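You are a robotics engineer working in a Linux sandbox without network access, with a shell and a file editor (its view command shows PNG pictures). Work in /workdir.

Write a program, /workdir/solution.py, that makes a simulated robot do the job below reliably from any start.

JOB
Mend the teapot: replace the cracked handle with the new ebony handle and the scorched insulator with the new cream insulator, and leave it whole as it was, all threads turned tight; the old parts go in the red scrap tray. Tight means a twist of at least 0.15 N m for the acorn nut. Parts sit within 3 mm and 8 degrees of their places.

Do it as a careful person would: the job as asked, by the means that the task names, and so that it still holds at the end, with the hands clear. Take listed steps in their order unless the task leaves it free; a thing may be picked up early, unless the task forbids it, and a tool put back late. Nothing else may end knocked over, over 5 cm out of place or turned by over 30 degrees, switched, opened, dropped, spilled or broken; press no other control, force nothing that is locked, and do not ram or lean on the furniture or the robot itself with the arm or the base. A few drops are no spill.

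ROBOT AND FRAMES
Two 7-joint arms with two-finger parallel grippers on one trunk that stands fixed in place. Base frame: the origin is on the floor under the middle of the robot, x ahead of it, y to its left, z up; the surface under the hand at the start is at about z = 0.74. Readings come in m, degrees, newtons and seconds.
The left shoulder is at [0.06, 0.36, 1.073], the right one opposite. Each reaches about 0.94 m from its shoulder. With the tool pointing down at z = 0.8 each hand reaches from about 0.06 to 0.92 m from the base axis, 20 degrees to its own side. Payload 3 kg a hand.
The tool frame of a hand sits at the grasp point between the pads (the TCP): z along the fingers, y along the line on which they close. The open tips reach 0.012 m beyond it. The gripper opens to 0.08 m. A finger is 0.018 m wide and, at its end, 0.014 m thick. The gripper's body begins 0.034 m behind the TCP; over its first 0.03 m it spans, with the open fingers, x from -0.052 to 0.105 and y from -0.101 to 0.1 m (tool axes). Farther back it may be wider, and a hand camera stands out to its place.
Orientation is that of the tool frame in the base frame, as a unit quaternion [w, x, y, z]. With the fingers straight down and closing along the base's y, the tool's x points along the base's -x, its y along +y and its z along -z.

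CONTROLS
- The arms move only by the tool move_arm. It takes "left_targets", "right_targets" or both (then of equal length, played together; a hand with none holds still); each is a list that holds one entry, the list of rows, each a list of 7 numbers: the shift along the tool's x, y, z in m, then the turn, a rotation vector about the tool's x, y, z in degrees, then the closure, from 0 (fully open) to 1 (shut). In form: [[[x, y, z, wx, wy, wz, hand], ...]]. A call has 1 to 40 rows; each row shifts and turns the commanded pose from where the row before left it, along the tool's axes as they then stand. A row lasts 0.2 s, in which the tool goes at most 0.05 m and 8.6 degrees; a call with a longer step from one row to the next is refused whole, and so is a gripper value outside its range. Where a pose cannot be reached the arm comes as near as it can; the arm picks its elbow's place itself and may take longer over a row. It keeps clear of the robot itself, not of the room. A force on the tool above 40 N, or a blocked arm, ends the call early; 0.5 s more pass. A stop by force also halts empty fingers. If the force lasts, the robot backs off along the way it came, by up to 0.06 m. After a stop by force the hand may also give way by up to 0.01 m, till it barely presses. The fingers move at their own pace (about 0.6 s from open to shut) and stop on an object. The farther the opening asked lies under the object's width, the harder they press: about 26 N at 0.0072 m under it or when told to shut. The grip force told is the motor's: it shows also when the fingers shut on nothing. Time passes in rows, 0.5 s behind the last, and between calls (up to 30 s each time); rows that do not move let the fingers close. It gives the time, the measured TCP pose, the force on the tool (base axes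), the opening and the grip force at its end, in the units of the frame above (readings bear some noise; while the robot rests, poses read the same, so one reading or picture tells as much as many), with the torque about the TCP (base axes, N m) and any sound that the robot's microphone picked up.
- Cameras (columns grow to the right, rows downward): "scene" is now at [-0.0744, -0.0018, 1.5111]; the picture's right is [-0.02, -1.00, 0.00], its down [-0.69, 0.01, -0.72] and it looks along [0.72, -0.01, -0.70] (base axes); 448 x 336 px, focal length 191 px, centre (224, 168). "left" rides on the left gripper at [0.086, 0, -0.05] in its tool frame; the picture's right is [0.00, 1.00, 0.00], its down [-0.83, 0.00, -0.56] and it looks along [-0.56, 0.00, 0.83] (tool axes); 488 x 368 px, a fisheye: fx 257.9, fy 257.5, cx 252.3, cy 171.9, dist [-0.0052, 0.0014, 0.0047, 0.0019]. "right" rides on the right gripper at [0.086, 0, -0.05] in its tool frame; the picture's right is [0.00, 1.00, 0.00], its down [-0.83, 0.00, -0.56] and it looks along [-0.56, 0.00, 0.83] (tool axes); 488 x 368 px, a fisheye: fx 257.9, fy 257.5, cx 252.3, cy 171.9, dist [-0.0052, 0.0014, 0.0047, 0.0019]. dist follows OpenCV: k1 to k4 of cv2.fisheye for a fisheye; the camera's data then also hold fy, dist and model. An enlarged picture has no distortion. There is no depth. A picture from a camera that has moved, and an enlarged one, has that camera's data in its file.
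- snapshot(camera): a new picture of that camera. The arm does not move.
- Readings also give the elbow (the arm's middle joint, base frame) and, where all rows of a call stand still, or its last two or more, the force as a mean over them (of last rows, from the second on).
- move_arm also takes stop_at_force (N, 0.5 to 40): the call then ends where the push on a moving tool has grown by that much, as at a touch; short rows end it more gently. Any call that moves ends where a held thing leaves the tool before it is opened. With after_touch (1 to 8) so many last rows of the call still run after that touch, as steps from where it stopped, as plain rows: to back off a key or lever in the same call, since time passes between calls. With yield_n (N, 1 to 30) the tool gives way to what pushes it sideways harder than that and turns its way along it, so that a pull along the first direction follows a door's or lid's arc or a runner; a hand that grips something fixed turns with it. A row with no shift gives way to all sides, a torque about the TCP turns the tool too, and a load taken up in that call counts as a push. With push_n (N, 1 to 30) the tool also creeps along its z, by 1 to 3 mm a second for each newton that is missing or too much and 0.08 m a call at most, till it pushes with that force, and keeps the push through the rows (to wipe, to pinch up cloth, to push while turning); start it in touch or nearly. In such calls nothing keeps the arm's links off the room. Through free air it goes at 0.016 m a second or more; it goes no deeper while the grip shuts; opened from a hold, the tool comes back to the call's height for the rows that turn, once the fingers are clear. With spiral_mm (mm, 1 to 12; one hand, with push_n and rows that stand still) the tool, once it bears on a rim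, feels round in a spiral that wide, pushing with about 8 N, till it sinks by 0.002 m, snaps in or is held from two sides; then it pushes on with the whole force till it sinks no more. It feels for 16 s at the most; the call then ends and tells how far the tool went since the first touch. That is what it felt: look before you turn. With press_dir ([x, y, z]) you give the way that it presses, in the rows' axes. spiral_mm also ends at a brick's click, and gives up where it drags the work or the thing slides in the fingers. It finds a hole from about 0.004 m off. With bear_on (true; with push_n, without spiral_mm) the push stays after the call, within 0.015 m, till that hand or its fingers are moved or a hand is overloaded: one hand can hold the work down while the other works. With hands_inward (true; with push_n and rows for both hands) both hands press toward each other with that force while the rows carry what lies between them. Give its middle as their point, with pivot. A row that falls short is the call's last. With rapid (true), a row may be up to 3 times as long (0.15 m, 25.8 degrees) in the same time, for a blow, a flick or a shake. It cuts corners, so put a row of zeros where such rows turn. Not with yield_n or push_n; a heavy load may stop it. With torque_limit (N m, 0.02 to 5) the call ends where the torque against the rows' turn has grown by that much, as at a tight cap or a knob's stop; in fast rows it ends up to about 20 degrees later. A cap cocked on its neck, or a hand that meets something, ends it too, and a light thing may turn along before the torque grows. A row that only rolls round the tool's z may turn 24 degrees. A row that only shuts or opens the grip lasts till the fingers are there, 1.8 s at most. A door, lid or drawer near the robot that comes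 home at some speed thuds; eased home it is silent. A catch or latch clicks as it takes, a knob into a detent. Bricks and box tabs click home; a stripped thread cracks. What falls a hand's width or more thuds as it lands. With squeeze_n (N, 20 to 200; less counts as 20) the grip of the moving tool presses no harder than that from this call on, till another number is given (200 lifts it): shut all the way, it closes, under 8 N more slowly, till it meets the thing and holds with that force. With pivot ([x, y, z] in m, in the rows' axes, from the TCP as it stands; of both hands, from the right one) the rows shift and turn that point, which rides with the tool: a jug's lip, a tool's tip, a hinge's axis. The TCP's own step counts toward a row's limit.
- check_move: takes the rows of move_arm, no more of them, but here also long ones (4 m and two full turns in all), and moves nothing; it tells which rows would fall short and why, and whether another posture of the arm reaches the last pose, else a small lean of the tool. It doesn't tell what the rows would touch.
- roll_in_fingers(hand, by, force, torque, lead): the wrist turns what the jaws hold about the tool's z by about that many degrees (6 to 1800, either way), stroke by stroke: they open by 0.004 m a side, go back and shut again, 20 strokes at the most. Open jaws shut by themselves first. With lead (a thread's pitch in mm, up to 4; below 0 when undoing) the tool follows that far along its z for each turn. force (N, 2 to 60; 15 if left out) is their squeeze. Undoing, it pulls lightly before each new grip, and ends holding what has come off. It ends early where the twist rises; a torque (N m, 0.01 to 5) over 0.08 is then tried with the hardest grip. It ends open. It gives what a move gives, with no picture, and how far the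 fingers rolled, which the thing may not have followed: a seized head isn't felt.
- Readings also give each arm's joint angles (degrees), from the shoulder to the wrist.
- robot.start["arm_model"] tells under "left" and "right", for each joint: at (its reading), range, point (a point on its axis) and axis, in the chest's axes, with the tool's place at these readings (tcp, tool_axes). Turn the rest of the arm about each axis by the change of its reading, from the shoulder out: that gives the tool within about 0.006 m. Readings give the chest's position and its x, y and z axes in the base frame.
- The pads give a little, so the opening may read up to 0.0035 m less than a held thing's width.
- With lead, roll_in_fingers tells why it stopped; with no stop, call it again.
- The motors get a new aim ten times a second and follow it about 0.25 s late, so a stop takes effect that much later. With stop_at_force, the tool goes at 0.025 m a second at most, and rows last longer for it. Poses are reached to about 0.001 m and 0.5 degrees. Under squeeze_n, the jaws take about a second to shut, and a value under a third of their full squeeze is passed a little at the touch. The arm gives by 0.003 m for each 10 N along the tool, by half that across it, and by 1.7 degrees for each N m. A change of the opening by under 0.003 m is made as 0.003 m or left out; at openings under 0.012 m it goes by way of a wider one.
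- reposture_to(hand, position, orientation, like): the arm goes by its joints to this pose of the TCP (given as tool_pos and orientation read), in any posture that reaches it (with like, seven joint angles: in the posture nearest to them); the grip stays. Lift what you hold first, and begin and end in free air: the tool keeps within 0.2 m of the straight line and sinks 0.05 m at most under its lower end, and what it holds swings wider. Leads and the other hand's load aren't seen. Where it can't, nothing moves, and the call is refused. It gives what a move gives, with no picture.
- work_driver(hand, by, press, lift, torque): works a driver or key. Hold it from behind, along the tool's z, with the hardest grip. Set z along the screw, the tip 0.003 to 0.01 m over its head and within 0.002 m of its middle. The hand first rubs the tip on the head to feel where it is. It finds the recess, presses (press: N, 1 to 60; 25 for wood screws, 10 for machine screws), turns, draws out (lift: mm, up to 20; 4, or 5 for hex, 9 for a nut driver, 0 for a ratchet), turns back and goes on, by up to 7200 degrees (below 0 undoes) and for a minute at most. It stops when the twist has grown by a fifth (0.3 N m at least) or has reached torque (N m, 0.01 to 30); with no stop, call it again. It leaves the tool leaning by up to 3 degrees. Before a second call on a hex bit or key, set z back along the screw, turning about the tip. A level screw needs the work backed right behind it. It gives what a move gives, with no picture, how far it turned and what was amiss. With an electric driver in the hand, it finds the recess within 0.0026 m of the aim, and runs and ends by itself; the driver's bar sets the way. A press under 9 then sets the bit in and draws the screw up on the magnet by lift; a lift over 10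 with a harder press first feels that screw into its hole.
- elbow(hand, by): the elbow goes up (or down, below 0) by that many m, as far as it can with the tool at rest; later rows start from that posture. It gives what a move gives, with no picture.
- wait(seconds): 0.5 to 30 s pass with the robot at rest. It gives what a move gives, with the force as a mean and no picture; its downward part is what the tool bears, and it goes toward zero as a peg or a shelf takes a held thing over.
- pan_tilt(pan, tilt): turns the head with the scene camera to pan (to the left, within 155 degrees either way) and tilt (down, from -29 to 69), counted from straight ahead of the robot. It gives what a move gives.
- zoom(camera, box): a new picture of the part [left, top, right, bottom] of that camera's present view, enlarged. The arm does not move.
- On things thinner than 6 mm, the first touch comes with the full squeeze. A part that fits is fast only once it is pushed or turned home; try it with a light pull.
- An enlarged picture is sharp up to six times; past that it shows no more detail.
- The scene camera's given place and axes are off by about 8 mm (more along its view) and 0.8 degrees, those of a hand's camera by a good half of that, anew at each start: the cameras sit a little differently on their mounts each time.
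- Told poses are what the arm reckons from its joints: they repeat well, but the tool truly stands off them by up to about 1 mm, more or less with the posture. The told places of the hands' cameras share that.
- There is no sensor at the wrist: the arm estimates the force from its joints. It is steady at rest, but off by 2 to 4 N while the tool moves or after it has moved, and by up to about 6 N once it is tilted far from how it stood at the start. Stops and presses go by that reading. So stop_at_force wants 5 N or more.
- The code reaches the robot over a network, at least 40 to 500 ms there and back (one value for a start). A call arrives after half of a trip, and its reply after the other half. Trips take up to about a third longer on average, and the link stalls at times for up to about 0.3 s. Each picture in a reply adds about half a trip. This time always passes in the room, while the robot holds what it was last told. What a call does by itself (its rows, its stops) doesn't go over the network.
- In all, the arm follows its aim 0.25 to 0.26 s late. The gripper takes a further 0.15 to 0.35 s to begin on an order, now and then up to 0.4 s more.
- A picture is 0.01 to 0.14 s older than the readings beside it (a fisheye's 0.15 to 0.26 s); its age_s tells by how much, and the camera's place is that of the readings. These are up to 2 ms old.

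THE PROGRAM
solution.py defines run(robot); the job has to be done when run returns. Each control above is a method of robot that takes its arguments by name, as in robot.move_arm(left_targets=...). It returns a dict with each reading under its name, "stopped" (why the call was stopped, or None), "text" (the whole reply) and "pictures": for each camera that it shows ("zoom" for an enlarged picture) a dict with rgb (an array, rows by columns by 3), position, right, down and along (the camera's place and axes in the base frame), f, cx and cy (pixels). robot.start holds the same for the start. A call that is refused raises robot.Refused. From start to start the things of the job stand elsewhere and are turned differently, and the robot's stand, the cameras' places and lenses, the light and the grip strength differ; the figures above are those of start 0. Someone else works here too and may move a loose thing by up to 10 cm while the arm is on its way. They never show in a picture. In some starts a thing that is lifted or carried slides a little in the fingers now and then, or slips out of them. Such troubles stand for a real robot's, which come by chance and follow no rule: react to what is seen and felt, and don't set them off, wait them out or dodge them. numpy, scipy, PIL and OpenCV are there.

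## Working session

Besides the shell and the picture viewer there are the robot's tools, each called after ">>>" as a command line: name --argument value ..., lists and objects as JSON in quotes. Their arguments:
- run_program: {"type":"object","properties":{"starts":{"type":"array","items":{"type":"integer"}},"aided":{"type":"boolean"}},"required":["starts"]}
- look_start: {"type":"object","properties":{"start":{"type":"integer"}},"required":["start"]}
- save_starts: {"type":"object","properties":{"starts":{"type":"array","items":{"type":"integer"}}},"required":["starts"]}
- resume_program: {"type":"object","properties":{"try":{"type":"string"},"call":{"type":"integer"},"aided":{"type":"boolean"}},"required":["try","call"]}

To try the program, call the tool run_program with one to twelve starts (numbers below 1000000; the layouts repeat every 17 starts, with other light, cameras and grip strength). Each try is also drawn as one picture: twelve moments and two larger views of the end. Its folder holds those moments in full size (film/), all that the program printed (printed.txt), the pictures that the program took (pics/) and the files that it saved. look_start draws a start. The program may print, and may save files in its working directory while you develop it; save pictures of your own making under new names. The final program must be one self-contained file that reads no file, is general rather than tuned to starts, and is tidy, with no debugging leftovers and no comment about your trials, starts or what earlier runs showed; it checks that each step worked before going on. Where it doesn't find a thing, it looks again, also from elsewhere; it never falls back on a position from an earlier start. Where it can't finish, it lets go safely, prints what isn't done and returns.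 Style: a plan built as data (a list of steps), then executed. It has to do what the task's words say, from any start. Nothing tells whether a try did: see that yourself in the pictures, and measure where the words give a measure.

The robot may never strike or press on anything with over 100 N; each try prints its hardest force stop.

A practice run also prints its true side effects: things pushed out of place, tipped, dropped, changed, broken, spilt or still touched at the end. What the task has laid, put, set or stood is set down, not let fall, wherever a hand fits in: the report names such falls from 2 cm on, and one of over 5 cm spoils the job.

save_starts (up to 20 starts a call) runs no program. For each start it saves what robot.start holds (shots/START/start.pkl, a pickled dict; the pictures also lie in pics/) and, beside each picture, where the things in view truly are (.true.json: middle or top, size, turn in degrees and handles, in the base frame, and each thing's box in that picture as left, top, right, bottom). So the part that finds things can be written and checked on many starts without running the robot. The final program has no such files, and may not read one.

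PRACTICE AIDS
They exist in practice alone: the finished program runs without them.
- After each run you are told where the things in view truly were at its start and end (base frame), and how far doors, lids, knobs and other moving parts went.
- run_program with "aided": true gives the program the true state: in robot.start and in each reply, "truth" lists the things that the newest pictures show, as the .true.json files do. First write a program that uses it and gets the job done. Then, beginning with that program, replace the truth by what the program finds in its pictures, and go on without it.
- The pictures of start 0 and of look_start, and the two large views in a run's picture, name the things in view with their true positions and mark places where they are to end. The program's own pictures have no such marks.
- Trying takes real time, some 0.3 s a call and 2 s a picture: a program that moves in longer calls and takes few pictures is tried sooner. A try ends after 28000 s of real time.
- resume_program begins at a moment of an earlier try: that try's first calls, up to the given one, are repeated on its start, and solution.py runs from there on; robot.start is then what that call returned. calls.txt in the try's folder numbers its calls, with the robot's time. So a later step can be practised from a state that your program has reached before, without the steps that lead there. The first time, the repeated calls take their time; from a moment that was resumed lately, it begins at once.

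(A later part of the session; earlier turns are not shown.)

```bash
cd /workdir && cat src/30_arm.py
```

```text
# ---------------------------------------------------------------- the arms

CRUISE = 0.99
REACH = 0.78
WRIST_PLAY = 145
WRIST = np.array([0, 0, -0.17])
FAST, SLOW, CREEP = 0.045, 0.012, 0.002


class Arm:
    """One arm with its fingers and camera. Paces are in metres a row."""

    def __init__(self, robot, side):
        self.robot, self.side, self.sign = robot, side, 1 if side == "left" else -1
        self.shoulder = np.array([0.06, 0.36 * self.sign, 1.073])
        self.rest = Pose.tool((0.41, 0.58 * self.sign, 1.12), 0)
        self.lens, self.mount = robot.start["pictures"][side], Mount()
        self.closure, self.load, self.held, self.other = 0.0, None, None, None
        self.note(robot.start)
        self.eye = self.pose.inverse() @ camera_pose(self.lens)

    def note(self, reply):
        w, x, y, z = reply[f"{self.side}_orientation"]
        self.pose = Pose(np.array(reply[f"{self.side}_tool_pos"], float), Rotation.from_quat([x, y, z, w]).as_matrix())
        self.opening, self.twist = reply[f"{self.side}_opening"], reply[f"{self.side}_torque"][2]

    def outward(self, point):
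        return bearing(point - self.shoulder)

    def easy_yaw(self, point):
        """The yaw at which the wrist is in the middle of its range."""
        return self.outward(point) - 45 * self.sign

    def angles(self, pose):
        """Yaw and lean of a tool pose, the yaw counted through the wrist's range."""
        yaw, middle = bearing(pose.R[:, 1]) - 90, self.easy_yaw(pose.p)
        return np.array([middle + wrap(yaw - middle), np.degrees(np.arcsin(pose.R[:, 2] @ heading(yaw)))])

    def reaches(self, pose):
        turned_by = self.angles(pose)[0] - self.easy_yaw(pose.p)
        return 0.28 < flat(pose(WRIST) - self.shoulder) <= REACH and abs(turned_by) <= WRIST_PLAY

    def within_reach(self, point, z):
        out = at_height(point - self.shoulder, 0)
        return at_height(self.shoulder + out * np.clip(flat(out), 0.33, REACH - 0.03) / flat(out), z)

    def play(self, rows, **options):
        """Runs rows of shift and turn; tells whether a stop that was asked for has ended them."""
        rows = [[*map(float, row), self.closure] for row in rows]
        for first in range(0, len(rows), 40):
            reply = self.robot.move_arm(**{f"{self.side}_targets": [rows[first:first + 40]]}, **options)
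            self.note(reply)
            if self.load and (self.opening < 0.008 or "left the tool" in (reply["stopped"] or "")):
                lost, self.load = self.load, None
                lost.pose, lost.fallen = Pose.upright(at_height((self.pose @ self.held).p, BENCH)), True
                raise Trouble(f"the {lost.name} has left the fingers")
            if reply["stopped"] and not options:
                raise Trouble(f"the {self.side} arm was stopped: {reply['stopped']}")
            if reply["stopped"]:
                return True
        return False

    def path(self, poses, pace=FAST):
        """The poses a row apart that lead through the given ones, the wrist going straight."""
        way = [poses[0]]
        for start, goal in zip(poses, poses[1:]):
            first, last = self.angles(start), self.angles(goal)
            count = int(max(np.linalg.norm(goal(WRIST) - start(WRIST)) / pace, np.linalg.norm(last - first) / 7.8)) + 1
            for share in np.arange(1, count + 1) / count:
                wrist = Pose.tool(start(WRIST) + share * (goal(WRIST) - start(WRIST)), *(first + share * (last - first)))
                way.append(wrist @ Pose(-WRIST))
        return way

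    def go(self, *goals, pace=FAST, still=0, **options):
        way, rows = self.path([self.pose, *goals], pace), []
        for before, pose in zip(way, way[1:]):
            step = before.inverse() @ pose
            swing = Rotation.from_matrix(step.R).as_rotvec(degrees=True)
            shifts, swings = int(np.linalg.norm(step.p) / 0.049) + 1, int(np.linalg.norm(swing) / 8.5) + 1
            rows += [[*step.p / shifts * (k <= 0), *swing / swings * (k >= 0)] for k in range(1 - shifts, swings)]
        return self.play(rows + [[0] * 6] * still, **options)

    def travel(self, goal):
        """Goes up, over everything on the bench and down to the goal, the other arm being out of the way."""
        self.other.park()
        if flat(goal.p - self.pose.p) > 0.02 or np.abs(self.angles(goal) - self.angles(self.pose)).max() > 10:
            self.go(self.pose.at_least(CRUISE), goal.at_least(CRUISE))
        self.arrive(goal)

    def arrive(self, goal):
        self.go(goal, pace=SLOW, still=2)
        if np.linalg.norm(self.pose.p - goal.p) > 0.01:
            raise Trouble(f"the {self.side} arm falls short")

    def park(self):
        if np.linalg.norm(self.pose.p - self.rest.p) > 0.02:
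            self.go(self.pose.at_least(CRUISE), self.rest)

    def lower(self, goal, force=6):
        """Creeps down until it bears on something, a little past the goal at most; gives the height left."""
        self.go(goal.raised(-force * 0.0004), pace=CREEP, stop_at_force=force)
        return self.pose.p[2] - goal.p[2]

    def roll(self, degrees, lead=0.0, pace=23.5, **options):
        """Turns about the fingers' axis, clockwise seen from above, advancing by `lead` each turn."""
        count = int(abs(degrees) / pace) + 1
        return self.play([[0, 0, lead * degrees / 360 / count, 0, 0, degrees / count]] * count, **options)

    def open(self, opening):
        self.closure, self.load = 1 - opening / 0.08, None
        self.play([[0] * 6])

    def shut(self, width, leeway=0.0025):
        self.closure = 1.0
        for rows in (1, 3):
            self.play([[0] * 6] * rows)
            if abs(self.opening - width) <= leeway:
                return
        raise Trouble(f"the {self.side} fingers shut on {self.opening * 1000:.0f} mm, not on {width * 1000:.0f} mm")

    def look(self, point, radius, at_load=False):
        """An enlarged view of what lies within `radius` of the point."""
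        seen = (self.pose @ self.eye @ self.mount.error).inverse()(point)
        focal, size = self.lens["f"], np.array(self.lens["rgb"].shape[1::-1])
        middle = seen[:2] / flat(seen) * np.arctan2(flat(seen), seen[2]) * focal + [self.lens["cx"], self.lens["cy"]]
        half = np.clip(np.arctan(radius / np.linalg.norm(seen)) * focal, 50, 160)
        middle = np.clip(middle, half, size - half)
        picture = self.robot.zoom(camera=self.side, box=[int(v) for v in (*middle - half, *middle + half)])["pictures"]["zoom"]
        tool = Pose(self.pose.p, camera_pose(picture).R @ self.eye.R.T)
        blockers = [piece for yaw in (0, 180)
                    for piece in placed(FINGER, tool @ Pose.upright(self.opening / 2 * heading(yaw + 90), yaw))]
        if self.load and not at_load:
            blockers += placed(self.load.kind.shape, tool @ self.held)
        return View(picture, self.mount, tool @ self.eye, blockers)
```

```bash
cd /workdir && cat src/40_bench.py
```

```text
# ---------------------------------------------------------------- what is where

PITCH = 0.001
OVER_POT = BENCH + 0.209
BENCH_GRID = patch((0.68, 0.15, 0), 0.38, 0.7)
LEAN_BACK, LEAN_FORTH = -46, 26


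@dataclass(eq=False)
class Thing:
    """`seat` is its place on the teapot, `pose` its last known place on the bench, `turns` how far a nut is undone.

    A thing that has `fallen` may lie anywhere and anyhow; `tilt` tells how, once it has been looked at.
    """
    name: str
    kind: Kind
    seat: Pose = None
    fitted: bool = False
    pose: Pose = None
    turns: float = 0.0
    fallen: bool = False
    tilt: float = 0.0

    @property
    def perch(self):
        return self.seat.raised(self.turns * PITCH)


@dataclass
class Grip:
    """A way to take a thing that lies at `pose`; it is `square` if the thing can be fitted from it."""
    awkwardness: float
    arm: Arm
    pose: Pose
    tool: Pose
    square: bool


class Workbench:
    """Finds the things, keeps track of them and chooses places and grips."""

    def __init__(self, robot):
        self.robot, self.head = robot, Mount()
        self.arms = {side: Arm(robot, side) for side in ("left", "right")}
        self.arms["left"].other, self.arms["right"].other = self.arms["right"], self.arms["left"]
        self.things = {thing.name: thing for thing in (
            Thing("teapot", POT), Thing("scrap tray", TRAY),
            Thing("ebony handle", handle_kind("black")), Thing("new insulator", ring_kind("cream")),
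            Thing("cracked handle", handle_kind("brown"), Pose.upright((0, 0, HANDLE_SEAT)), True),
            Thing("scorched insulator", ring_kind("burnt"), Pose.upright((STUD, 0, RING_SEAT)), True),
            Thing("sound insulator", ring_kind("cream"), Pose.upright((-STUD, 0, RING_SEAT)), True),
            Thing("left nut", NUT, Pose.upright((STUD, 0, NUT_SEAT)), True),
            Thing("right nut", NUT, Pose.upright((-STUD, 0, NUT_SEAT)), True))}
        self.pot, self.tray = self.things["teapot"], self.things["scrap tray"]
        self.home, self.portraits, self.bare = None, [], np.zeros(BENCH_GRID.shape[:2], bool)

    def kind_of(self, thing):
        """The teapot's looks take in the parts that are on it."""
        if thing is not self.pot:
            return thing.kind
        fitted = [part for part in self.things.values() if part.fitted]
        shape = [piece for part in fitted for piece in placed(part.kind.shape[:1], part.perch)]
        probes = [("dark", block((-60, -22, -10, 0, 10, 22, 60), (-3, 3), [150])) for part in fitted if part.kind.period]
        return Kind(POT.shape + shape, POT.probes + probes, POT.period)

    def standing(self, but=None):
        """The things whose place on the bench is known."""
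        away = [but, *(arm.load for arm in self.arms.values())]
        return [thing for thing in self.things.values() if thing.pose and not thing.fitted and thing not in away]

    def in_tray(self, point):
        return bool(self.tray.pose) and (np.abs(self.tray.pose.inverse()(point)[:2]) < [0.09, 0.055]).all()

    def ground(self, point):
        return at_height(point, BENCH + TRAY_FLOOR * self.in_tray(point))

    def nearest(self, point):
        return min(self.arms.values(), key=lambda arm: flat(point - arm.shoulder))

    def across(self):
        """The yaw at which a hand looks square at the handle, away from the robot."""
        return wrap(self.pot.pose.yaw + 90, 180)

    # -- looking

    def others(self, thing):
        """The pieces that a part must not be taken for."""
        standing = self.standing(thing) if thing not in (self.pot, self.tray) else []
        return [piece for other in standing if other is not self.tray for piece in placed(self.kind_of(other).shape, other.pose)]

    def spot(self, thing, views, grid):
        pose = spot(views, self.kind_of(thing), grid, self.others(thing), thing.fallen)
        if pose and thing is self.pot and thing.pose:
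            pose = Pose.upright(pose.p, thing.pose.yaw + wrap(pose.yaw - thing.pose.yaw, 180))
        if pose:
            thing.pose = Pose(self.ground(pose.p) if thing.seat else at_height(pose.p, BENCH), pose.R)
        return bool(pose)

    def map_bench(self, views):
        for view in views:
            self.bare |= view.showing("bench", BENCH_GRID) > 0.5

    def overview(self):
        """Three enlarged views from the head that cover the bench, the arms being parked."""
        for arm in self.arms.values():
            arm.park()
        self.robot.pan_tilt(pan=7, tilt=46)
        whole, views = View(self.robot.snapshot(camera="scene")["pictures"]["scene"], self.head), []
        for y in (-0.2, 0.12, 0.44):
            middle, half = whole.pixels(np.array([0.66, y, BENCH + 0.02])), np.array([0.3, 0.225]) * whole.f
            box = [int(v) for v in (*middle - half, *middle + half)]
            views.append(View(self.robot.zoom(camera="scene", box=box)["pictures"]["zoom"], self.head))
        self.map_bench(views)
        return views

    def places_to_look(self, thing):
        last = thing.pose.p if thing.pose else BENCH_GRID.mean((0, 1))
        if thing.pose:
            yield last
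        yield from (guess.p for _, guess in guesses(self.overview(), self.kind_of(thing), BENCH_GRID, self.others(thing))[:3])
        behind_pot = [self.pot.pose.p + 0.16 * heading(way) for way in (0, 90, -90, 180) if self.pot.pose]
        everywhere = block((0.48, 0.66, 0.84), np.arange(-0.32, 0.8, 0.2), [BENCH])
        yield from behind_pot + sorted(everywhere, key=lambda point: flat(point - last))

    def find(self, thing, arms=None):
        """Looks from above where the thing was last seen, then from the head, then all over the bench."""
        for point in self.places_to_look(thing):
            arm = min(arms or self.arms.values(), key=lambda each: flat(point - each.shoulder))
            yaw, height = arm.outward(point), 0.11 * (thing is self.pot)
            arm.travel(Pose.tool(arm.within_reach(point - 0.04 * heading(yaw), CRUISE + 0.8 * height), yaw))
            view = arm.look(point + height * UP, 0.17)
            self.map_bench([view])
            if self.spot(thing, [view], patch(point, 0.2, 0.2)):
                return view
        raise Trouble(f"the {thing.name} is not to be seen")

    def inspect(self, thing):
        """Looks at a fallen thing from four sides to learn how it lies."""
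        arm, views = self.nearest(thing.pose.p), []
        over = arm.within_reach(thing.pose.p, OVER_POT)
        for swing in (80, -10, -100, -185):
            arm.travel(Pose.tool(over, arm.outward(over) + swing * arm.sign))
            views.append(arm.look(thing.pose.p + 0.01 * UP, 0.1 if thing.kind.period else 0.04))
        pose, _, thing.tilt = best_lie(views, thing.kind, thing.pose, thing.kind.tilts)
        if thing.kind is NUT:
            pose, thing.tilt = nut_lie(views, pose)
        thing.pose, thing.fallen = Pose(self.ground(pose.p), pose.R), bool(thing.tilt)

    def sight_pot(self, arm, tool, swings, approach):
        """Measures the teapot from two sides, the hand being close over it and swung from the pose `tool`."""
        side, views = np.sign(arm.easy_yaw(tool.p) - arm.angles(tool)[0]), []
        for swing, move in zip(swings, (approach, arm.arrive)):
            move(Pose(tool.p, turn(np.radians(side * swing) * UP) @ tool.R))
            views.append(arm.look(at_height((2 * self.pot.pose.p + tool.p) / 3, BENCH + 0.135), 0.085))
        pose, share = settle(views, self.kind_of(self.pot).shape, self.pot.pose, [0.008, 0.008, 0.001, 0, 0, 0.1])
        if share < 0.5:
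            self.find(self.pot, [arm])
            raise Trouble("the teapot is not where it was")
        self.pot.pose = pose
        return views

    def sight_seat(self, arm, seat):
        """Measures the teapot with the empty hand over that seat."""
        arm.closure = 0.3
        tool = Pose.tool(arm.within_reach(self.pot.pose(seat.p), OVER_POT), self.across())
        return self.sight_pot(arm, tool, (-40, 40), arm.travel)

    def gap_under(self, arm, thing):
        """How far a part stands over its seat on the teapot; None if it is not there."""
        views = self.sight_seat(arm, thing.seat)
        pose, share = settle(views, thing.kind.shape[:1], self.pot.pose @ thing.perch, [0.001, 0.001, 0.007, 0, 0, 0.01])
        there = share > 0.45 and any(view.shows(thing.kind, pose) for view in views)
        return pose.p[2] - self.pot.pose(thing.seat.p)[2] if there else None

    # -- choosing places and grips

    def obstacles(self, but=None):
        bulks = {self.pot: POT_BULK, self.tray: TRAY_BULK}
        bar, knob = border(66, 11, 16, 12) / 1000, turned([(12, 10), (12, 20)], 12) / 1000
        return np.vstack([thing.pose(bulks.get(thing, bar if thing.kind.period else knob)) for thing in self.standing(but)])

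    def elbow_room(self, but):
        """A function that tells how far points are from anything on the bench, or from its edge."""
        def cells(points):
            return np.rint((points - BENCH_GRID[0, 0])[..., :2] / CELL).astype(np.int32)
        free = cv2.medianBlur(self.bare.astype(np.uint8), 5)
        cv2.fillConvexPoly(free, cv2.convexHull(cells(self.home(1.15 * POT_BULK))), 1)
        for thing in self.standing(but):
            cv2.fillConvexPoly(free, cv2.convexHull(cells(thing.pose(thing.kind.shape[0].points))), 0)
        room = cv2.distanceTransform(np.pad(free[1:-1, 1:-1], 1), cv2.DIST_L2, 5) * CELL
        return lambda points: sample(room, cells(points)[None])[0]

    @staticmethod
    def grips(thing, arms):
        """The ways to take a thing from the bench, the least awkward first."""
        kind, point, ways = thing.kind, thing.pose.p, []
        for arm in arms:
            outward = arm.outward(point)
            yaws = thing.pose.yaw + np.array([0, 180]) if kind.period else outward + np.arange(0, 360, 20)
            alongs = (0, -0.02, 0.02, -0.045, 0.045) if kind.period else [0]
            options = [(Pose.upright(point, yaw), yaw, lean, along, 150 * bool(thing.tilt))
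                       for yaw, lean, along in block(yaws, (0, 10, 18, -22, -33), alongs)]
            if thing.tilt and not kind.period:
                for side, lean in block((-1, 1), (0, 13, LEAN_FORTH, -22, LEAN_BACK), [0])[:, :2]:
                    left = max(0, thing.tilt - (lean - LEAN_BACK if side > 0 else LEAN_FORTH - lean))
                    options.append((thing.pose @ kind.lying(thing.tilt), thing.pose.yaw + 90 * side, lean, 0, 1.5 * left - 40))
            for pose, yaw, lean, along, extra in options:
                height = kind.grip_height + 0.003 * abs(np.sin(np.radians(2 * lean)))
                tool = Pose.tool(point + along * heading(yaw) + height * UP, yaw, lean)
                square = lean >= 0 and abs(along) < 0.03 and not thing.tilt
                strain = abs(lean) + 300 * abs(along) + abs(wrap(yaw - outward)) / 60 + 5 * flat(tool.p - arm.shoulder)
                if arm.reaches(tool):
                    ways.append(Grip(strain + extra + 20 * (not square), arm, pose, tool, square))
        return sorted(ways, key=lambda grip: grip.awkwardness)

    def best_grip(self, thing, arms):
        obstacles, grips = self.obstacles(thing), self.grips(thing, arms)
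        return next((grip for margin in (0.012, 0.003) for grip in grips if clearance(grip.tool, obstacles) > margin), None)

    def work_place(self, wanted):
        """A place nearby for the teapot: square to the robot, both studs in reach of both arms, clear of the wanted things."""
        room, start = self.elbow_room(self.pot), self.pot.pose
        choices = [self.grips(thing, self.arms.values())[:40] for thing in wanted]

        def cost(pose):
            stretch = max(flat(pose([x, 0, 0]) - arm.shoulder) for x in (-STUD, STUD) for arm in self.arms.values())
            way, bulk = room(np.linspace(start.p, pose.p, 25)), pose(POT_BULK)
            if way.min() < min(0.09, way[0] - 0.002) or stretch > REACH + 0.03:
                return np.inf
            awkward = sum(next((grip.awkwardness - grips[0].awkwardness for grip in grips if clearance(grip.tool, bulk) > 0.025), 100)
                          for grips in choices)
            effort = max(0, abs(self.across()) - 10) / 30 if pose is start else 0.15 + flat(pose.p - start.p)
            return effort + awkward / 100 + 20 * max(0, stretch - 0.755) + 3 * max(0, 0.115 - way[-1]) + 2 * max(0, 0.56 - pose.p[0])

        places = block(np.arange(0.48, 0.72, 0.012), np.arange(-0.1, 0.22, 0.012), [BENCH])
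        return min([start, *(Pose.upright(place, start.yaw - self.across()) for place in [start.p, *places])], key=cost)

    def landing(self, arm, point, yaw):
        """The tool pose that puts the arm's load down at the point, as nearly upright as the hand can lean."""
        lean = np.degrees(np.arctan2(-arm.held.R[0, 2], -arm.held.R[2, 2]))
        tool = Pose.tool(ORIGIN, yaw, np.clip(lean, LEAN_BACK, LEAN_FORTH))
        load = (tool @ arm.held)(arm.load.kind.shape[0].points)
        lowest = min(load[:, 2].min(), tool(FINGER[0].points)[:, 2].min())
        return Pose(self.ground(point) - at_height(load.mean(0), lowest), tool.R)

    def free_place(self, arm, near, taker):
        """The tool pose that puts the arm's load on a bare spot, from which the arm `taker` can take it squarely."""
        points, obstacles = BENCH_GRID[::8, ::8].reshape(-1, 3), self.obstacles()
        costs = np.linalg.norm((points - near)[:, :2], axis=1) + 4 * np.maximum(0, 0.085 - self.elbow_room(arm.load)(points))
        for point in points[np.argsort(costs)]:
            later = Pose.tool(point + 0.014 * UP, taker.outward(point))
            if flat(point - taker.within_reach(point, BENCH)) < 0.001 and clearance(later, obstacles) > 0.025:
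                for yaw in (arm.angles(arm.pose)[0], arm.outward(point), arm.outward(point) - 120 * arm.sign):
                    tool = self.landing(arm, point, yaw)
                    if arm.reaches(tool) and clearance(tool, obstacles) > 0.02:
                        return tool
        raise Trouble(f"there is no room for the {arm.load.name}")

    @staticmethod
    def facing(arm, point, yaw, hand):
        """The easier of the two tool poses that bring a load to the point, turned to the yaw or its opposite."""
        def strain(tool):
            return abs(arm.angles(tool)[0] - arm.easy_yaw(point)) + 360 * (not arm.reaches(tool))
        return min((Pose.upright(point, way) @ hand for way in (yaw, yaw + 180)), key=strain)
```

```bash
cd /workdir && cat src/45_handling.py src/48_job.py src/50_plan.py
```

```text
# ---------------------------------------------------------------- taking, carrying and putting down

OVER_BENCH = BENCH + 0.055
PECKS = sorted(block(np.arange(-4, 5) * 0.0009, np.arange(-2, 3) * 0.0009, [0]), key=lambda p: np.hypot(p[0], 1.6 * p[1]))[:21]


class Handling(Workbench):
    def carry(self, arm, goal):
        """Takes a load to the goal, close over the bench as far as the teapot allows."""
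        arm.other.park()
        first, last = arm.pose.at_least(OVER_BENCH), goal.at_least(OVER_BENCH)
        low, high = sorted((first, last), key=lambda pose: pose.p[2])
        beside = high.p + (low.p - high.p) * min(1, 0.22 / max(flat(low.p - high.p), 1e-6))
        route = [first, *(Pose(at_height(beside, pose.p[2]), high.R) for pose in (first, last)), last]
        bulk = self.pot.pose(POT_BULK[POT_BULK[:, 2] < STUD_TOP])
        if not all(arm.reaches(pose) and clearance(pose, bulk) > 0.015 for pose in arm.path(route, SLOW)):
            route = [first.at_least(OVER_POT), last.at_least(OVER_POT)]
        arm.go(*route)
        arm.arrive(goal)

    @staticmethod
    def grasp(arm, thing, pose, tool):
        """Comes down round the thing, which is at `pose`, and shuts the fingers on it."""
        arm.closure = 0.45
        arm.go(tool.raised(0.018), pace=SLOW)
        if arm.go(tool, pace=0.005, stop_at_force=10) and arm.pose.p[2] > tool.p[2] + 0.002:
            raise Trouble(f"the fingers met something on their way to the {thing.name}")
        arm.shut(thing.kind.width, 0.011 if thing.tilt else 0.0025)
        arm.held = Pose(arm.pose.inverse()(pose.p) * [1, 0, 1], tool.R.T @ pose.R)

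    def take(self, thing, grip):
        """Lifts a thing from the bench, after a last look from close by."""
        arm, pose, kind = grip.arm, grip.pose, thing.kind
        arm.closure = 0.45
        arm.travel(grip.tool.raised(0.045))
        if not thing.tilt:
            view = arm.look(pose.p + 0.01 * UP, 0.09 if kind.period else 0.035)
            pose, _ = settle([view], kind.shape, pose, [0.005, 0.005, 0, 0, 0, 0.05 * bool(kind.period)])
            if not view.shows(kind, pose):
                raise Trouble(f"the {thing.name} is no longer where it was seen")
        thing.fallen = True
        self.grasp(arm, thing, pose, pose @ grip.pose.inverse() @ grip.tool)
        arm.load, thing.fallen = thing, bool(thing.tilt)
        arm.go(arm.pose.raised(0.02), pace=SLOW)

    @staticmethod
    def tip_over(grip):
        """Pushes a handle that lies on its narrow side over on to its face."""
        arm, tool = grip.arm, grip.tool.raised(0.015)
        arm.closure = 0.1
        arm.travel(tool @ Pose(np.array([0, 0.02, 0])))
        arm.go(tool @ Pose(np.array([0, 0.046, 0])), pace=0.004, stop_at_force=15)
        arm.go(arm.pose.raised(0.03), pace=SLOW)

    def make_ready(self, thing, arms):
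        """Sees to it that a thing stands upright where one of the arms can take it squarely; gives that grip."""
        for _ in range(7):
            self.find(thing)
            if thing.fallen:
                self.inspect(thing)
            grip = self.best_grip(thing, arms) or self.best_grip(thing, self.arms.values())
            if not grip:
                self.move_pot(self.work_place([thing]))
            elif grip.square and grip.arm in arms:
                return grip
            elif thing.kind.period and thing.tilt and clearance(grip.tool, self.obstacles(thing)) > 0.055:
                self.tip_over(grip)
            else:
                self.take(thing, grip)
                self.lay_aside(grip.arm, thing.pose.p, grip.arm if grip.arm in arms else grip.arm.other)
        raise Trouble(f"the {thing.name} cannot be got at")

    def pick(self, thing, arms):
        """Takes a thing from the bench, unless a hand has it already; gives the arm that holds it."""
        if not any(arm.load is thing for arm in arms):
            self.take(thing, self.make_ready(thing, arms))
        return next(arm for arm in arms if arm.load is thing)

    def set_down(self, arm, tool):
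        """Lowers the load till it bears, the hand going to the pose `tool`, and lets go of it."""
        thing = arm.load
        self.carry(arm, tool.raised(0.014))
        for _ in range(3):
            if arm.lower(tool) < 0.002:
                break
        else:
            thing.fallen = True
        middle = (arm.pose @ arm.held)(thing.kind.shape[0].points.mean(0))
        thing.pose = Pose.upright(self.ground(middle), arm.angles(tool)[0])
        arm.open(thing.kind.width + 0.012)
        arm.go(arm.pose.raised(0.04), pace=SLOW)

    def lay_aside(self, arm, near=None, taker=None):
        near = self.pot.pose.p + 0.19 * heading(100 * arm.sign) if near is None else near
        self.set_down(arm, self.free_place(arm, near, taker or arm))

    def grasp_on_pot(self, arm, thing, deeper=0.0):
        """Shuts the fingers on a part that sits on the teapot."""
        self.sight_seat(arm, thing.seat)
        point, hand = self.pot.pose(thing.perch.p), Pose.tool((thing.kind.grip_height - deeper) * UP, 0)
        tool = self.facing(arm, point, self.pot.pose.yaw if thing.kind.period else self.across(), hand)
        arm.go(tool.at_least(OVER_POT))
        self.grasp(arm, thing, tool @ hand.inverse(), tool)

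    def comes_free(self, arm, thing):
        """Lifts a gripped part a little and watches whether the teapot stays down; if not, lets it down again."""
        stud, start, heights = Pose(at_height(thing.seat.p, 0)), arm.pose, []
        shape = placed(self.kind_of(self.pot).shape, stud.inverse())
        for rise, swivel in ((0, 0.25), (0.004, 0.03)):
            arm.go(start.raised(rise), pace=CREEP, still=1)
            view = arm.look(self.pot.pose(at_height(thing.seat.p / 3, 0.12)), 0.08)
            pose, share = settle([view], shape, self.pot.pose @ stud, [0.001, 0.001, 0.002 + rise, 0, 0, swivel])
            if share < 0.45:
                arm.go(start, pace=CREEP)
                raise Trouble("the teapot has shifted")
            heights.append(pose.p[2])
            self.pot.pose = Pose(at_height(pose.p, heights[0]), pose.R) @ stud.inverse()
        if heights[1] - heights[0] < 0.002:
            return True
        arm.go(start, pace=CREEP)
        return False

    def lift_off(self, arm, thing):
        """Draws a gripped part up off its studs."""
        thing.fitted, arm.load = False, thing
        clear = arm.pose.raised(STUD_TOP - thing.perch.p[2] + 0.004)
        arm.go(clear, pace=0.005)
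        arm.go(clear.raised(0.018))

    def check_load(self, arm):
        """Measures how the load lies between the fingers; one that has slid too far is laid down to be taken anew."""
        thing, expected = arm.load, arm.pose @ arm.held
        view = arm.look(expected.p + 0.008 * UP, 0.09 if thing.kind.period else 0.028, at_load=True)
        spread = [0.008, 0.0005, 0.008, 0, 0.15, 0.01 * bool(thing.kind.period)]
        pose, share = settle([view], thing.kind.shape, expected, spread)
        slide, tilt = expected.inverse()(pose.p), np.degrees(np.arccos(min(1, pose.R[:, 2] @ expected.R[:, 2])))
        if share > 0.5 and (np.linalg.norm(slide) > 0.0025 or tilt > (7 if thing.kind is NUT else 1.5)):
            arm.held = arm.pose.inverse() @ pose
        if share <= 0.5 or tilt > 15 or thing.kind is NUT and (flat(slide) > 0.003 or tilt > 7):
            thing.fallen = True
            self.lay_aside(arm)
            raise Trouble(f"the {thing.name} has slid in the fingers")

    def put_on(self, arm, seat):
        """Lowers the load over its studs on to the seat, feeling round if it lands on top of them."""
        thing, entry = arm.load, STUD_TOP - seat.p[2]

        def seated():
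            yaw = self.pot.pose.yaw if thing.kind.period else self.across()
            return self.facing(arm, self.pot.pose(seat.p), yaw, arm.held.inverse())

        def peck(shift):
            aim = Pose(Pose.upright(tool.p, arm.angles(tool)[0])(shift), tool.R)
            arm.go(aim.raised(entry + 0.0025), pace=SLOW, still=1)
            return arm.lower(aim)

        swings = (95, 40) if thing.kind.period else (55, 0)
        self.sight_pot(arm, seated().at_least(OVER_POT), swings, lambda goal: self.carry(arm, goal))
        self.check_load(arm)
        tool = seated()
        arm.go(tool.raised(entry + 0.012))
        if thing.kind is NUT:
            entry = peck([0, 0.004, 0])
        left = next((left for left in map(peck, PECKS) if left < entry - 0.0018), None)
        if left is None:
            raise Trouble(f"the {thing.name} does not go on")
        for force in (10, 18, 28):
            if left > 0.0015 and thing.kind is not NUT:
                left = arm.lower(Pose(at_height(arm.pose.p, tool.p[2]), tool.R), force)
        thing.fitted, arm.load = True, None

    def move_pot(self, place):
        """Stands the teapot at the place: lifted just clear of the bench if its handle is fast, else slid."""
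        if flat(place.p - self.pot.pose.p) < 0.012 and abs(wrap(place.yaw - self.pot.pose.yaw)) < 8:
            return
        arm = min(self.arms.values(), key=lambda each: max(flat(p - each.shoulder) for p in (place.p, self.pot.pose.p)))
        fitted = [part for part in self.things.values() if part.fitted]
        handle = next((part for part in fitted if part.kind.period), None)
        fast = sum(part.kind is NUT and part.turns < 1 for part in fitted) == 2
        self.grasp_on_pot(arm, handle or self.things["sound insulator"], 0.0045)
        hand = arm.pose.inverse() @ self.pot.pose
        tool = Pose(at_height(place.p, self.pot.pose.p[2]), place.R) @ hand.inverse()
        try:
            if fast:
                arm.go(arm.pose.raised(0.007), tool.raised(0.007), pace=SLOW)
            arm.go(tool.raised(-0.002 * fast), pace=CREEP if fast else 0.004)
        finally:
            carried = arm.pose @ hand
            self.pot.pose = Pose.upright(at_height(carried.p, BENCH), carried.yaw)
        arm.open(0.045)
        arm.go(arm.pose.raised(0.06), pace=SLOW)
        self.find(self.pot, [arm])
        if handle and flat(place.p - self.pot.pose.p) > 0.02:
            raise Trouble("the teapot has not come along")


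# ---------------------------------------------------------------- the steps

THREAD_TURNS = 6.0
FREE_TURNS = 6.38
TIGHT = 0.15


class Job(Handling):
    def spin(self, arm, nut, turns):
        """Turns the nut in the fingers, stroke by stroke, until it is undone by `turns`; on a tight nut they slip."""
        while abs(turns - nut.turns) > 0.01:
            way = np.sign(turns - nut.turns)
            axis = self.pot.pose(nut.seat.p) + (NUT.grip_height + max(nut.turns, 0) * PITCH) * UP
            stroke = min(abs(turns - nut.turns) * 360, 2 * WRIST_PLAY)
            arm.open(0.034)
            arm.roll(arm.angles(arm.pose)[0] - arm.easy_yaw(axis) + way * stroke / 2)
            if np.linalg.norm(arm.pose.p - axis) > 0.0008:
                arm.go(Pose(axis, arm.pose.R))
            arm.shut(NUT.width)
            before = arm.angles(arm.pose)[0]
            arm.roll(-way * stroke, PITCH)
            nut.turns += (arm.angles(arm.pose)[0] - before) / 360

    @contextmanager
    def steadied(self, arm, nut):
        """Meanwhile this arm holds the end of the handle that is away from the nut."""
        end = self.pot.pose([-np.sign(nut.seat.p[0]) * 0.064, 0, HANDLE_SEAT + 0.006])
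        tool = Pose.tool(end, bearing(self.pot.pose.p - end), 60)
        near, far = tool @ Pose(-0.06 * UP), tool @ Pose(-0.16 * UP)
        arm.closure = 0.4
        arm.go(far, near)
        if arm.go(tool, pace=0.005, stop_at_force=12):
            raise Trouble("the fingers met something on their way to the handle's end")
        arm.shut(0.022)
        yield
        arm.open(0.045)
        arm.go(near, far, arm.rest)

    @staticmethod
    def resistance(arm):
        """Turns on in small steps; gives the twist if the nut stands so firm that its flutes force the pads apart."""
        arm.open(0.034)
        arm.roll(-70)
        arm.roll(4)
        arm.shut(NUT.width)
        readings = [(arm.opening, arm.twist)]
        for _ in range(12):
            arm.roll(4.5)
            readings.append((arm.opening, arm.twist))
        openings, twists = np.array(readings).T
        forced = (openings - np.minimum.accumulate(openings)).max() > 0.00045
        return np.sort(twists)[-3:].mean() - twists[0] if forced else 0.0

    def survey(self):
        views = self.overview()
        for name in ("teapot", "scrap tray", "ebony handle", "new insulator"):
            self.spot(self.things[name], views, BENCH_GRID)

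    def calibrate(self, side):
        """Learns how the hand's camera sits, by turning the hand over the teapot."""
        arm = self.arms[side]
        views, shape = [self.find(self.pot, [arm])], self.kind_of(self.pot).shape
        for swing in (45, -45, -135):
            over = arm.within_reach(self.pot.pose.p, BENCH + 0.215)
            arm.go(Pose.tool(over, arm.outward(over) + swing * arm.sign), still=2)
            views.append(arm.look(self.pot.pose(0.13 * UP), 0.1))
        seeds = [settle([view], shape, self.pot.pose, [0.016, 0.016, 0.012, 0, 0, 0.06])[0] for view in views]
        pose, share = refine(views, shape, self.pot.pose, [0.01, 0.01, 0, 0.002, 0.002, 0.1],
                             [0.004, 0.004, 0.008, 0.007, 0.007, 0.007], seeds)
        if share < 0.55:
            arm.mount = Mount()
            raise Trouble("the views of the teapot do not agree")
        self.pot.pose = Pose.upright(at_height(pose(0.15 * UP), BENCH), pose.yaw)
        arm.mount.doubt, self.portraits = 0.001, views
        self.map_bench(views)

    def examine(self):
        """Settles which way the spout points, which insulator is scorched and which nut is on which side."""
        def spout(pose):
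            return sum(Outline(view, self.kind_of(self.pot).shape, pose, 3).nearest_edges()[1].mean() for view in self.portraits)

        def scorch(seat):
            points = (self.pot.pose @ seat)(turned([(10, 1), (10, 4)]) / 1000)[None]
            return sum(sample(view.red, view.pixels(points)).clip(0.3, 0.6).sum() for view in self.portraits)

        things = self.things
        self.home = self.pot.pose = max((self.pot.pose, self.pot.pose @ Pose.upright(ORIGIN, 180)), key=spout)
        for names, merit in ((("sound insulator", "scorched insulator"), scorch),
                             (("right nut", "left nut"), lambda seat: self.pot.pose(seat.p)[1])):
            for name, seat in zip(names, sorted((things[name].seat for name in names), key=merit)):
                things[name].seat = seat
        things["ebony handle"].seat, things["new insulator"].seat = things["cracked handle"].seat, things["scorched insulator"].seat

    def locate(self, name):
        self.find(self.things[name])

    def bring_pot(self, *wanted):
        self.move_pot(self.work_place([self.things[name] for name in wanted]))

    def return_pot(self):
        """Stands the teapot where it stood, unless something has come in the way."""
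        if self.elbow_room(self.pot)(np.linspace(self.pot.pose.p, self.home.p, 25)).min() > 0.072:
            self.move_pot(self.home)

    def take_off_nut(self, side):
        arm, nut = self.arms[side], self.things[f"{side} nut"]
        if not nut.fitted:
            self.make_ready(nut, [arm])
            return
        self.bring_pot("ebony handle", "new insulator")
        self.grasp_on_pot(arm, nut)
        if nut.turns < 0.7:
            with self.steadied(arm.other, nut):
                self.spin(arm, nut, 0.8)
        self.spin(arm, nut, max(nut.turns, FREE_TURNS - 0.2))
        self.spin(arm, nut, max(nut.turns, FREE_TURNS))
        for _ in range(10):
            if self.comes_free(arm, nut):
                self.lift_off(arm, nut)
                self.lay_aside(arm)
                return
            self.spin(arm, nut, nut.turns + 0.07)
        raise Trouble(f"the {nut.name} does not come off")

    def scrap(self, name, along, across):
        """Lays an old part in the tray, so far along and across from its middle."""
        thing, arm = self.things[name], self.nearest(self.tray.pose.p)
        self.find(self.tray, [arm])
        if thing.fitted:
            self.grasp_on_pot(arm, thing)
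            if not self.comes_free(arm, thing):
                raise Trouble(f"the {name} does not come off")
            self.lift_off(arm, thing)
        self.pick(thing, [arm])
        tray = Pose.upright(self.tray.pose.p, 90 + wrap(self.tray.pose.yaw - 90, 180))
        point = tray([along, across, 0])
        yaw = arm.angles(self.facing(arm, point, tray.yaw + (0 if thing.kind.period else 90), Pose.tool(ORIGIN, 0)))[0]
        tool = self.landing(arm, point, yaw)
        self.carry(arm, tool.at_least(OVER_BENCH + 0.02))
        if settle([arm.look(tray.p, 0.12)], TRAY.shape, tray, [0.005, 0.005, 0.001, 0, 0, 0.04])[1] < 0.4:
            raise Trouble("the tray is no longer where it was seen")
        self.set_down(arm, tool)
        thing.fallen = True
        self.find(thing)
        if not self.in_tray(thing.pose.p):
            raise Trouble(f"the {name} is not in the tray")

    def fit(self, name):
        thing = self.things[name]
        if not thing.fitted:
            arm = self.pick(thing, self.arms.values())
            self.put_on(arm, thing.seat)
            arm.open(thing.kind.width + 0.014)
            arm.go(arm.pose.raised(0.045), pace=SLOW)
        self.check_seated(thing)

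    def check_seated(self, thing):
        gap = self.gap_under(min(self.arms.values(), key=lambda arm: flat(arm.pose.p - self.pot.pose.p)), thing)
        if gap is None:
            thing.fitted, thing.fallen, thing.pose = False, True, Pose(at_height(self.pot.pose(thing.seat.p), BENCH))
            raise Trouble(f"the {thing.name} is not on the teapot")
        if gap > 0.0025:
            raise Trouble(f"the {thing.name} stands {gap * 1000:.0f} mm over its seat")

    def put_on_nut(self, side):
        arm, nut = self.arms[side], self.things[f"{side} nut"]
        self.bring_pot()
        if nut.fitted:
            self.grasp_on_pot(arm, nut)
        else:
            nut.turns = THREAD_TURNS
            self.put_on(self.pick(nut, [arm]), nut.perch)
            room = arm.angles(arm.pose)[0] - arm.easy_yaw(arm.pose.p) + WRIST_PLAY
            arm.roll(room, PITCH)
            nut.turns -= room / 360
        self.spin(arm, nut, min(nut.turns, 0.7))
        with self.steadied(arm.other, nut):
            for _ in range(4):
                self.spin(arm, nut, min(-0.9, nut.turns - 0.5))
                twist = self.resistance(arm)
                if twist >= TIGHT:
                    break
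            nut.turns = 0
            arm.open(0.04)
        arm.go(arm.pose.raised(0.03), pace=SLOW)
        self.check_seated(nut)
        if twist < TIGHT:
            raise Trouble(f"the {nut.name} does not come tight")
        print(f"The {nut.name} holds against {twist:.2f} N m.")

    def finish(self):
        for arm in self.arms.values():
            arm.park()

    def back_off(self):
        """Frees the hands from the work, lays down what they carry and sees whether a lost part is on its seat."""
        for arm in sorted(self.arms.values(), key=lambda each: -each.angles(each.pose)[1]):
            if not arm.load and arm.closure == 1.0:
                arm.open(0.04)
            if arm.angles(arm.pose)[1] > 45:
                arm.go(arm.pose @ Pose(-0.14 * UP), arm.rest)
            elif arm.pose.p[2] < OVER_POT:
                arm.go(arm.pose.at_least(OVER_POT), pace=SLOW)
        for arm in self.arms.values():
            if arm.load:
                self.lay_aside(arm)
        for part in self.standing():
            if part.fallen and flat(part.pose.p - self.pot.pose(part.seat.p)) < 0.03:
                if self.gap_under(self.nearest(part.pose.p), part) is not None:
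                    part.fitted, part.fallen = True, False


# ---------------------------------------------------------------- the plan

PLAN = [
    ("look over the bench", Job.survey),
    ("gauge the left camera", Job.calibrate, "left"),
    ("gauge the right camera", Job.calibrate, "right"),
    ("examine the teapot", Job.examine),
    ("find the scrap tray", Job.locate, "scrap tray"),
    ("find the new insulator", Job.locate, "new insulator"),
    ("find the ebony handle", Job.locate, "ebony handle"),
    ("stand the teapot where both hands can work", Job.bring_pot, "ebony handle", "new insulator"),
    ("take off the left nut", Job.take_off_nut, "left"),
    ("take off the right nut", Job.take_off_nut, "right"),
    ("lay the cracked handle in the tray", Job.scrap, "cracked handle", 0.0, -0.015),
    ("lay the scorched insulator in the tray", Job.scrap, "scorched insulator", -0.03, 0.026),
    ("fit the new insulator", Job.fit, "new insulator"),
    ("fit the ebony handle", Job.fit, "ebony handle"),
    ("turn the left nut on tight", Job.put_on_nut, "left"),
    ("turn the right nut on tight", Job.put_on_nut, "right"),
    ("stand the teapot back in its place", Job.return_pot),
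    ("clear the hands", Job.finish),
]
ATTEMPTS = 7


def attempt(job, title, action, *arguments):
    """Does one step, backing off and beginning it again when it goes wrong."""
    for tried in range(ATTEMPTS):
        try:
            if tried:
                job.back_off()
            action(job, *arguments)
            return True
        except (Trouble, job.robot.Refused) as trouble:
            print(f"{title}: {trouble}")
    return False


def run(robot):
    job = Job(robot)
    for index, step in enumerate(PLAN):
        if not attempt(job, *step):
            for retreat in (job.back_off, job.finish):
                with suppress(Trouble, robot.Refused):
                    retreat()
            print("Not done: " + "; ".join(title for title, *_ in PLAN[index:]))
            return
    print("The teapot is mended.")
```

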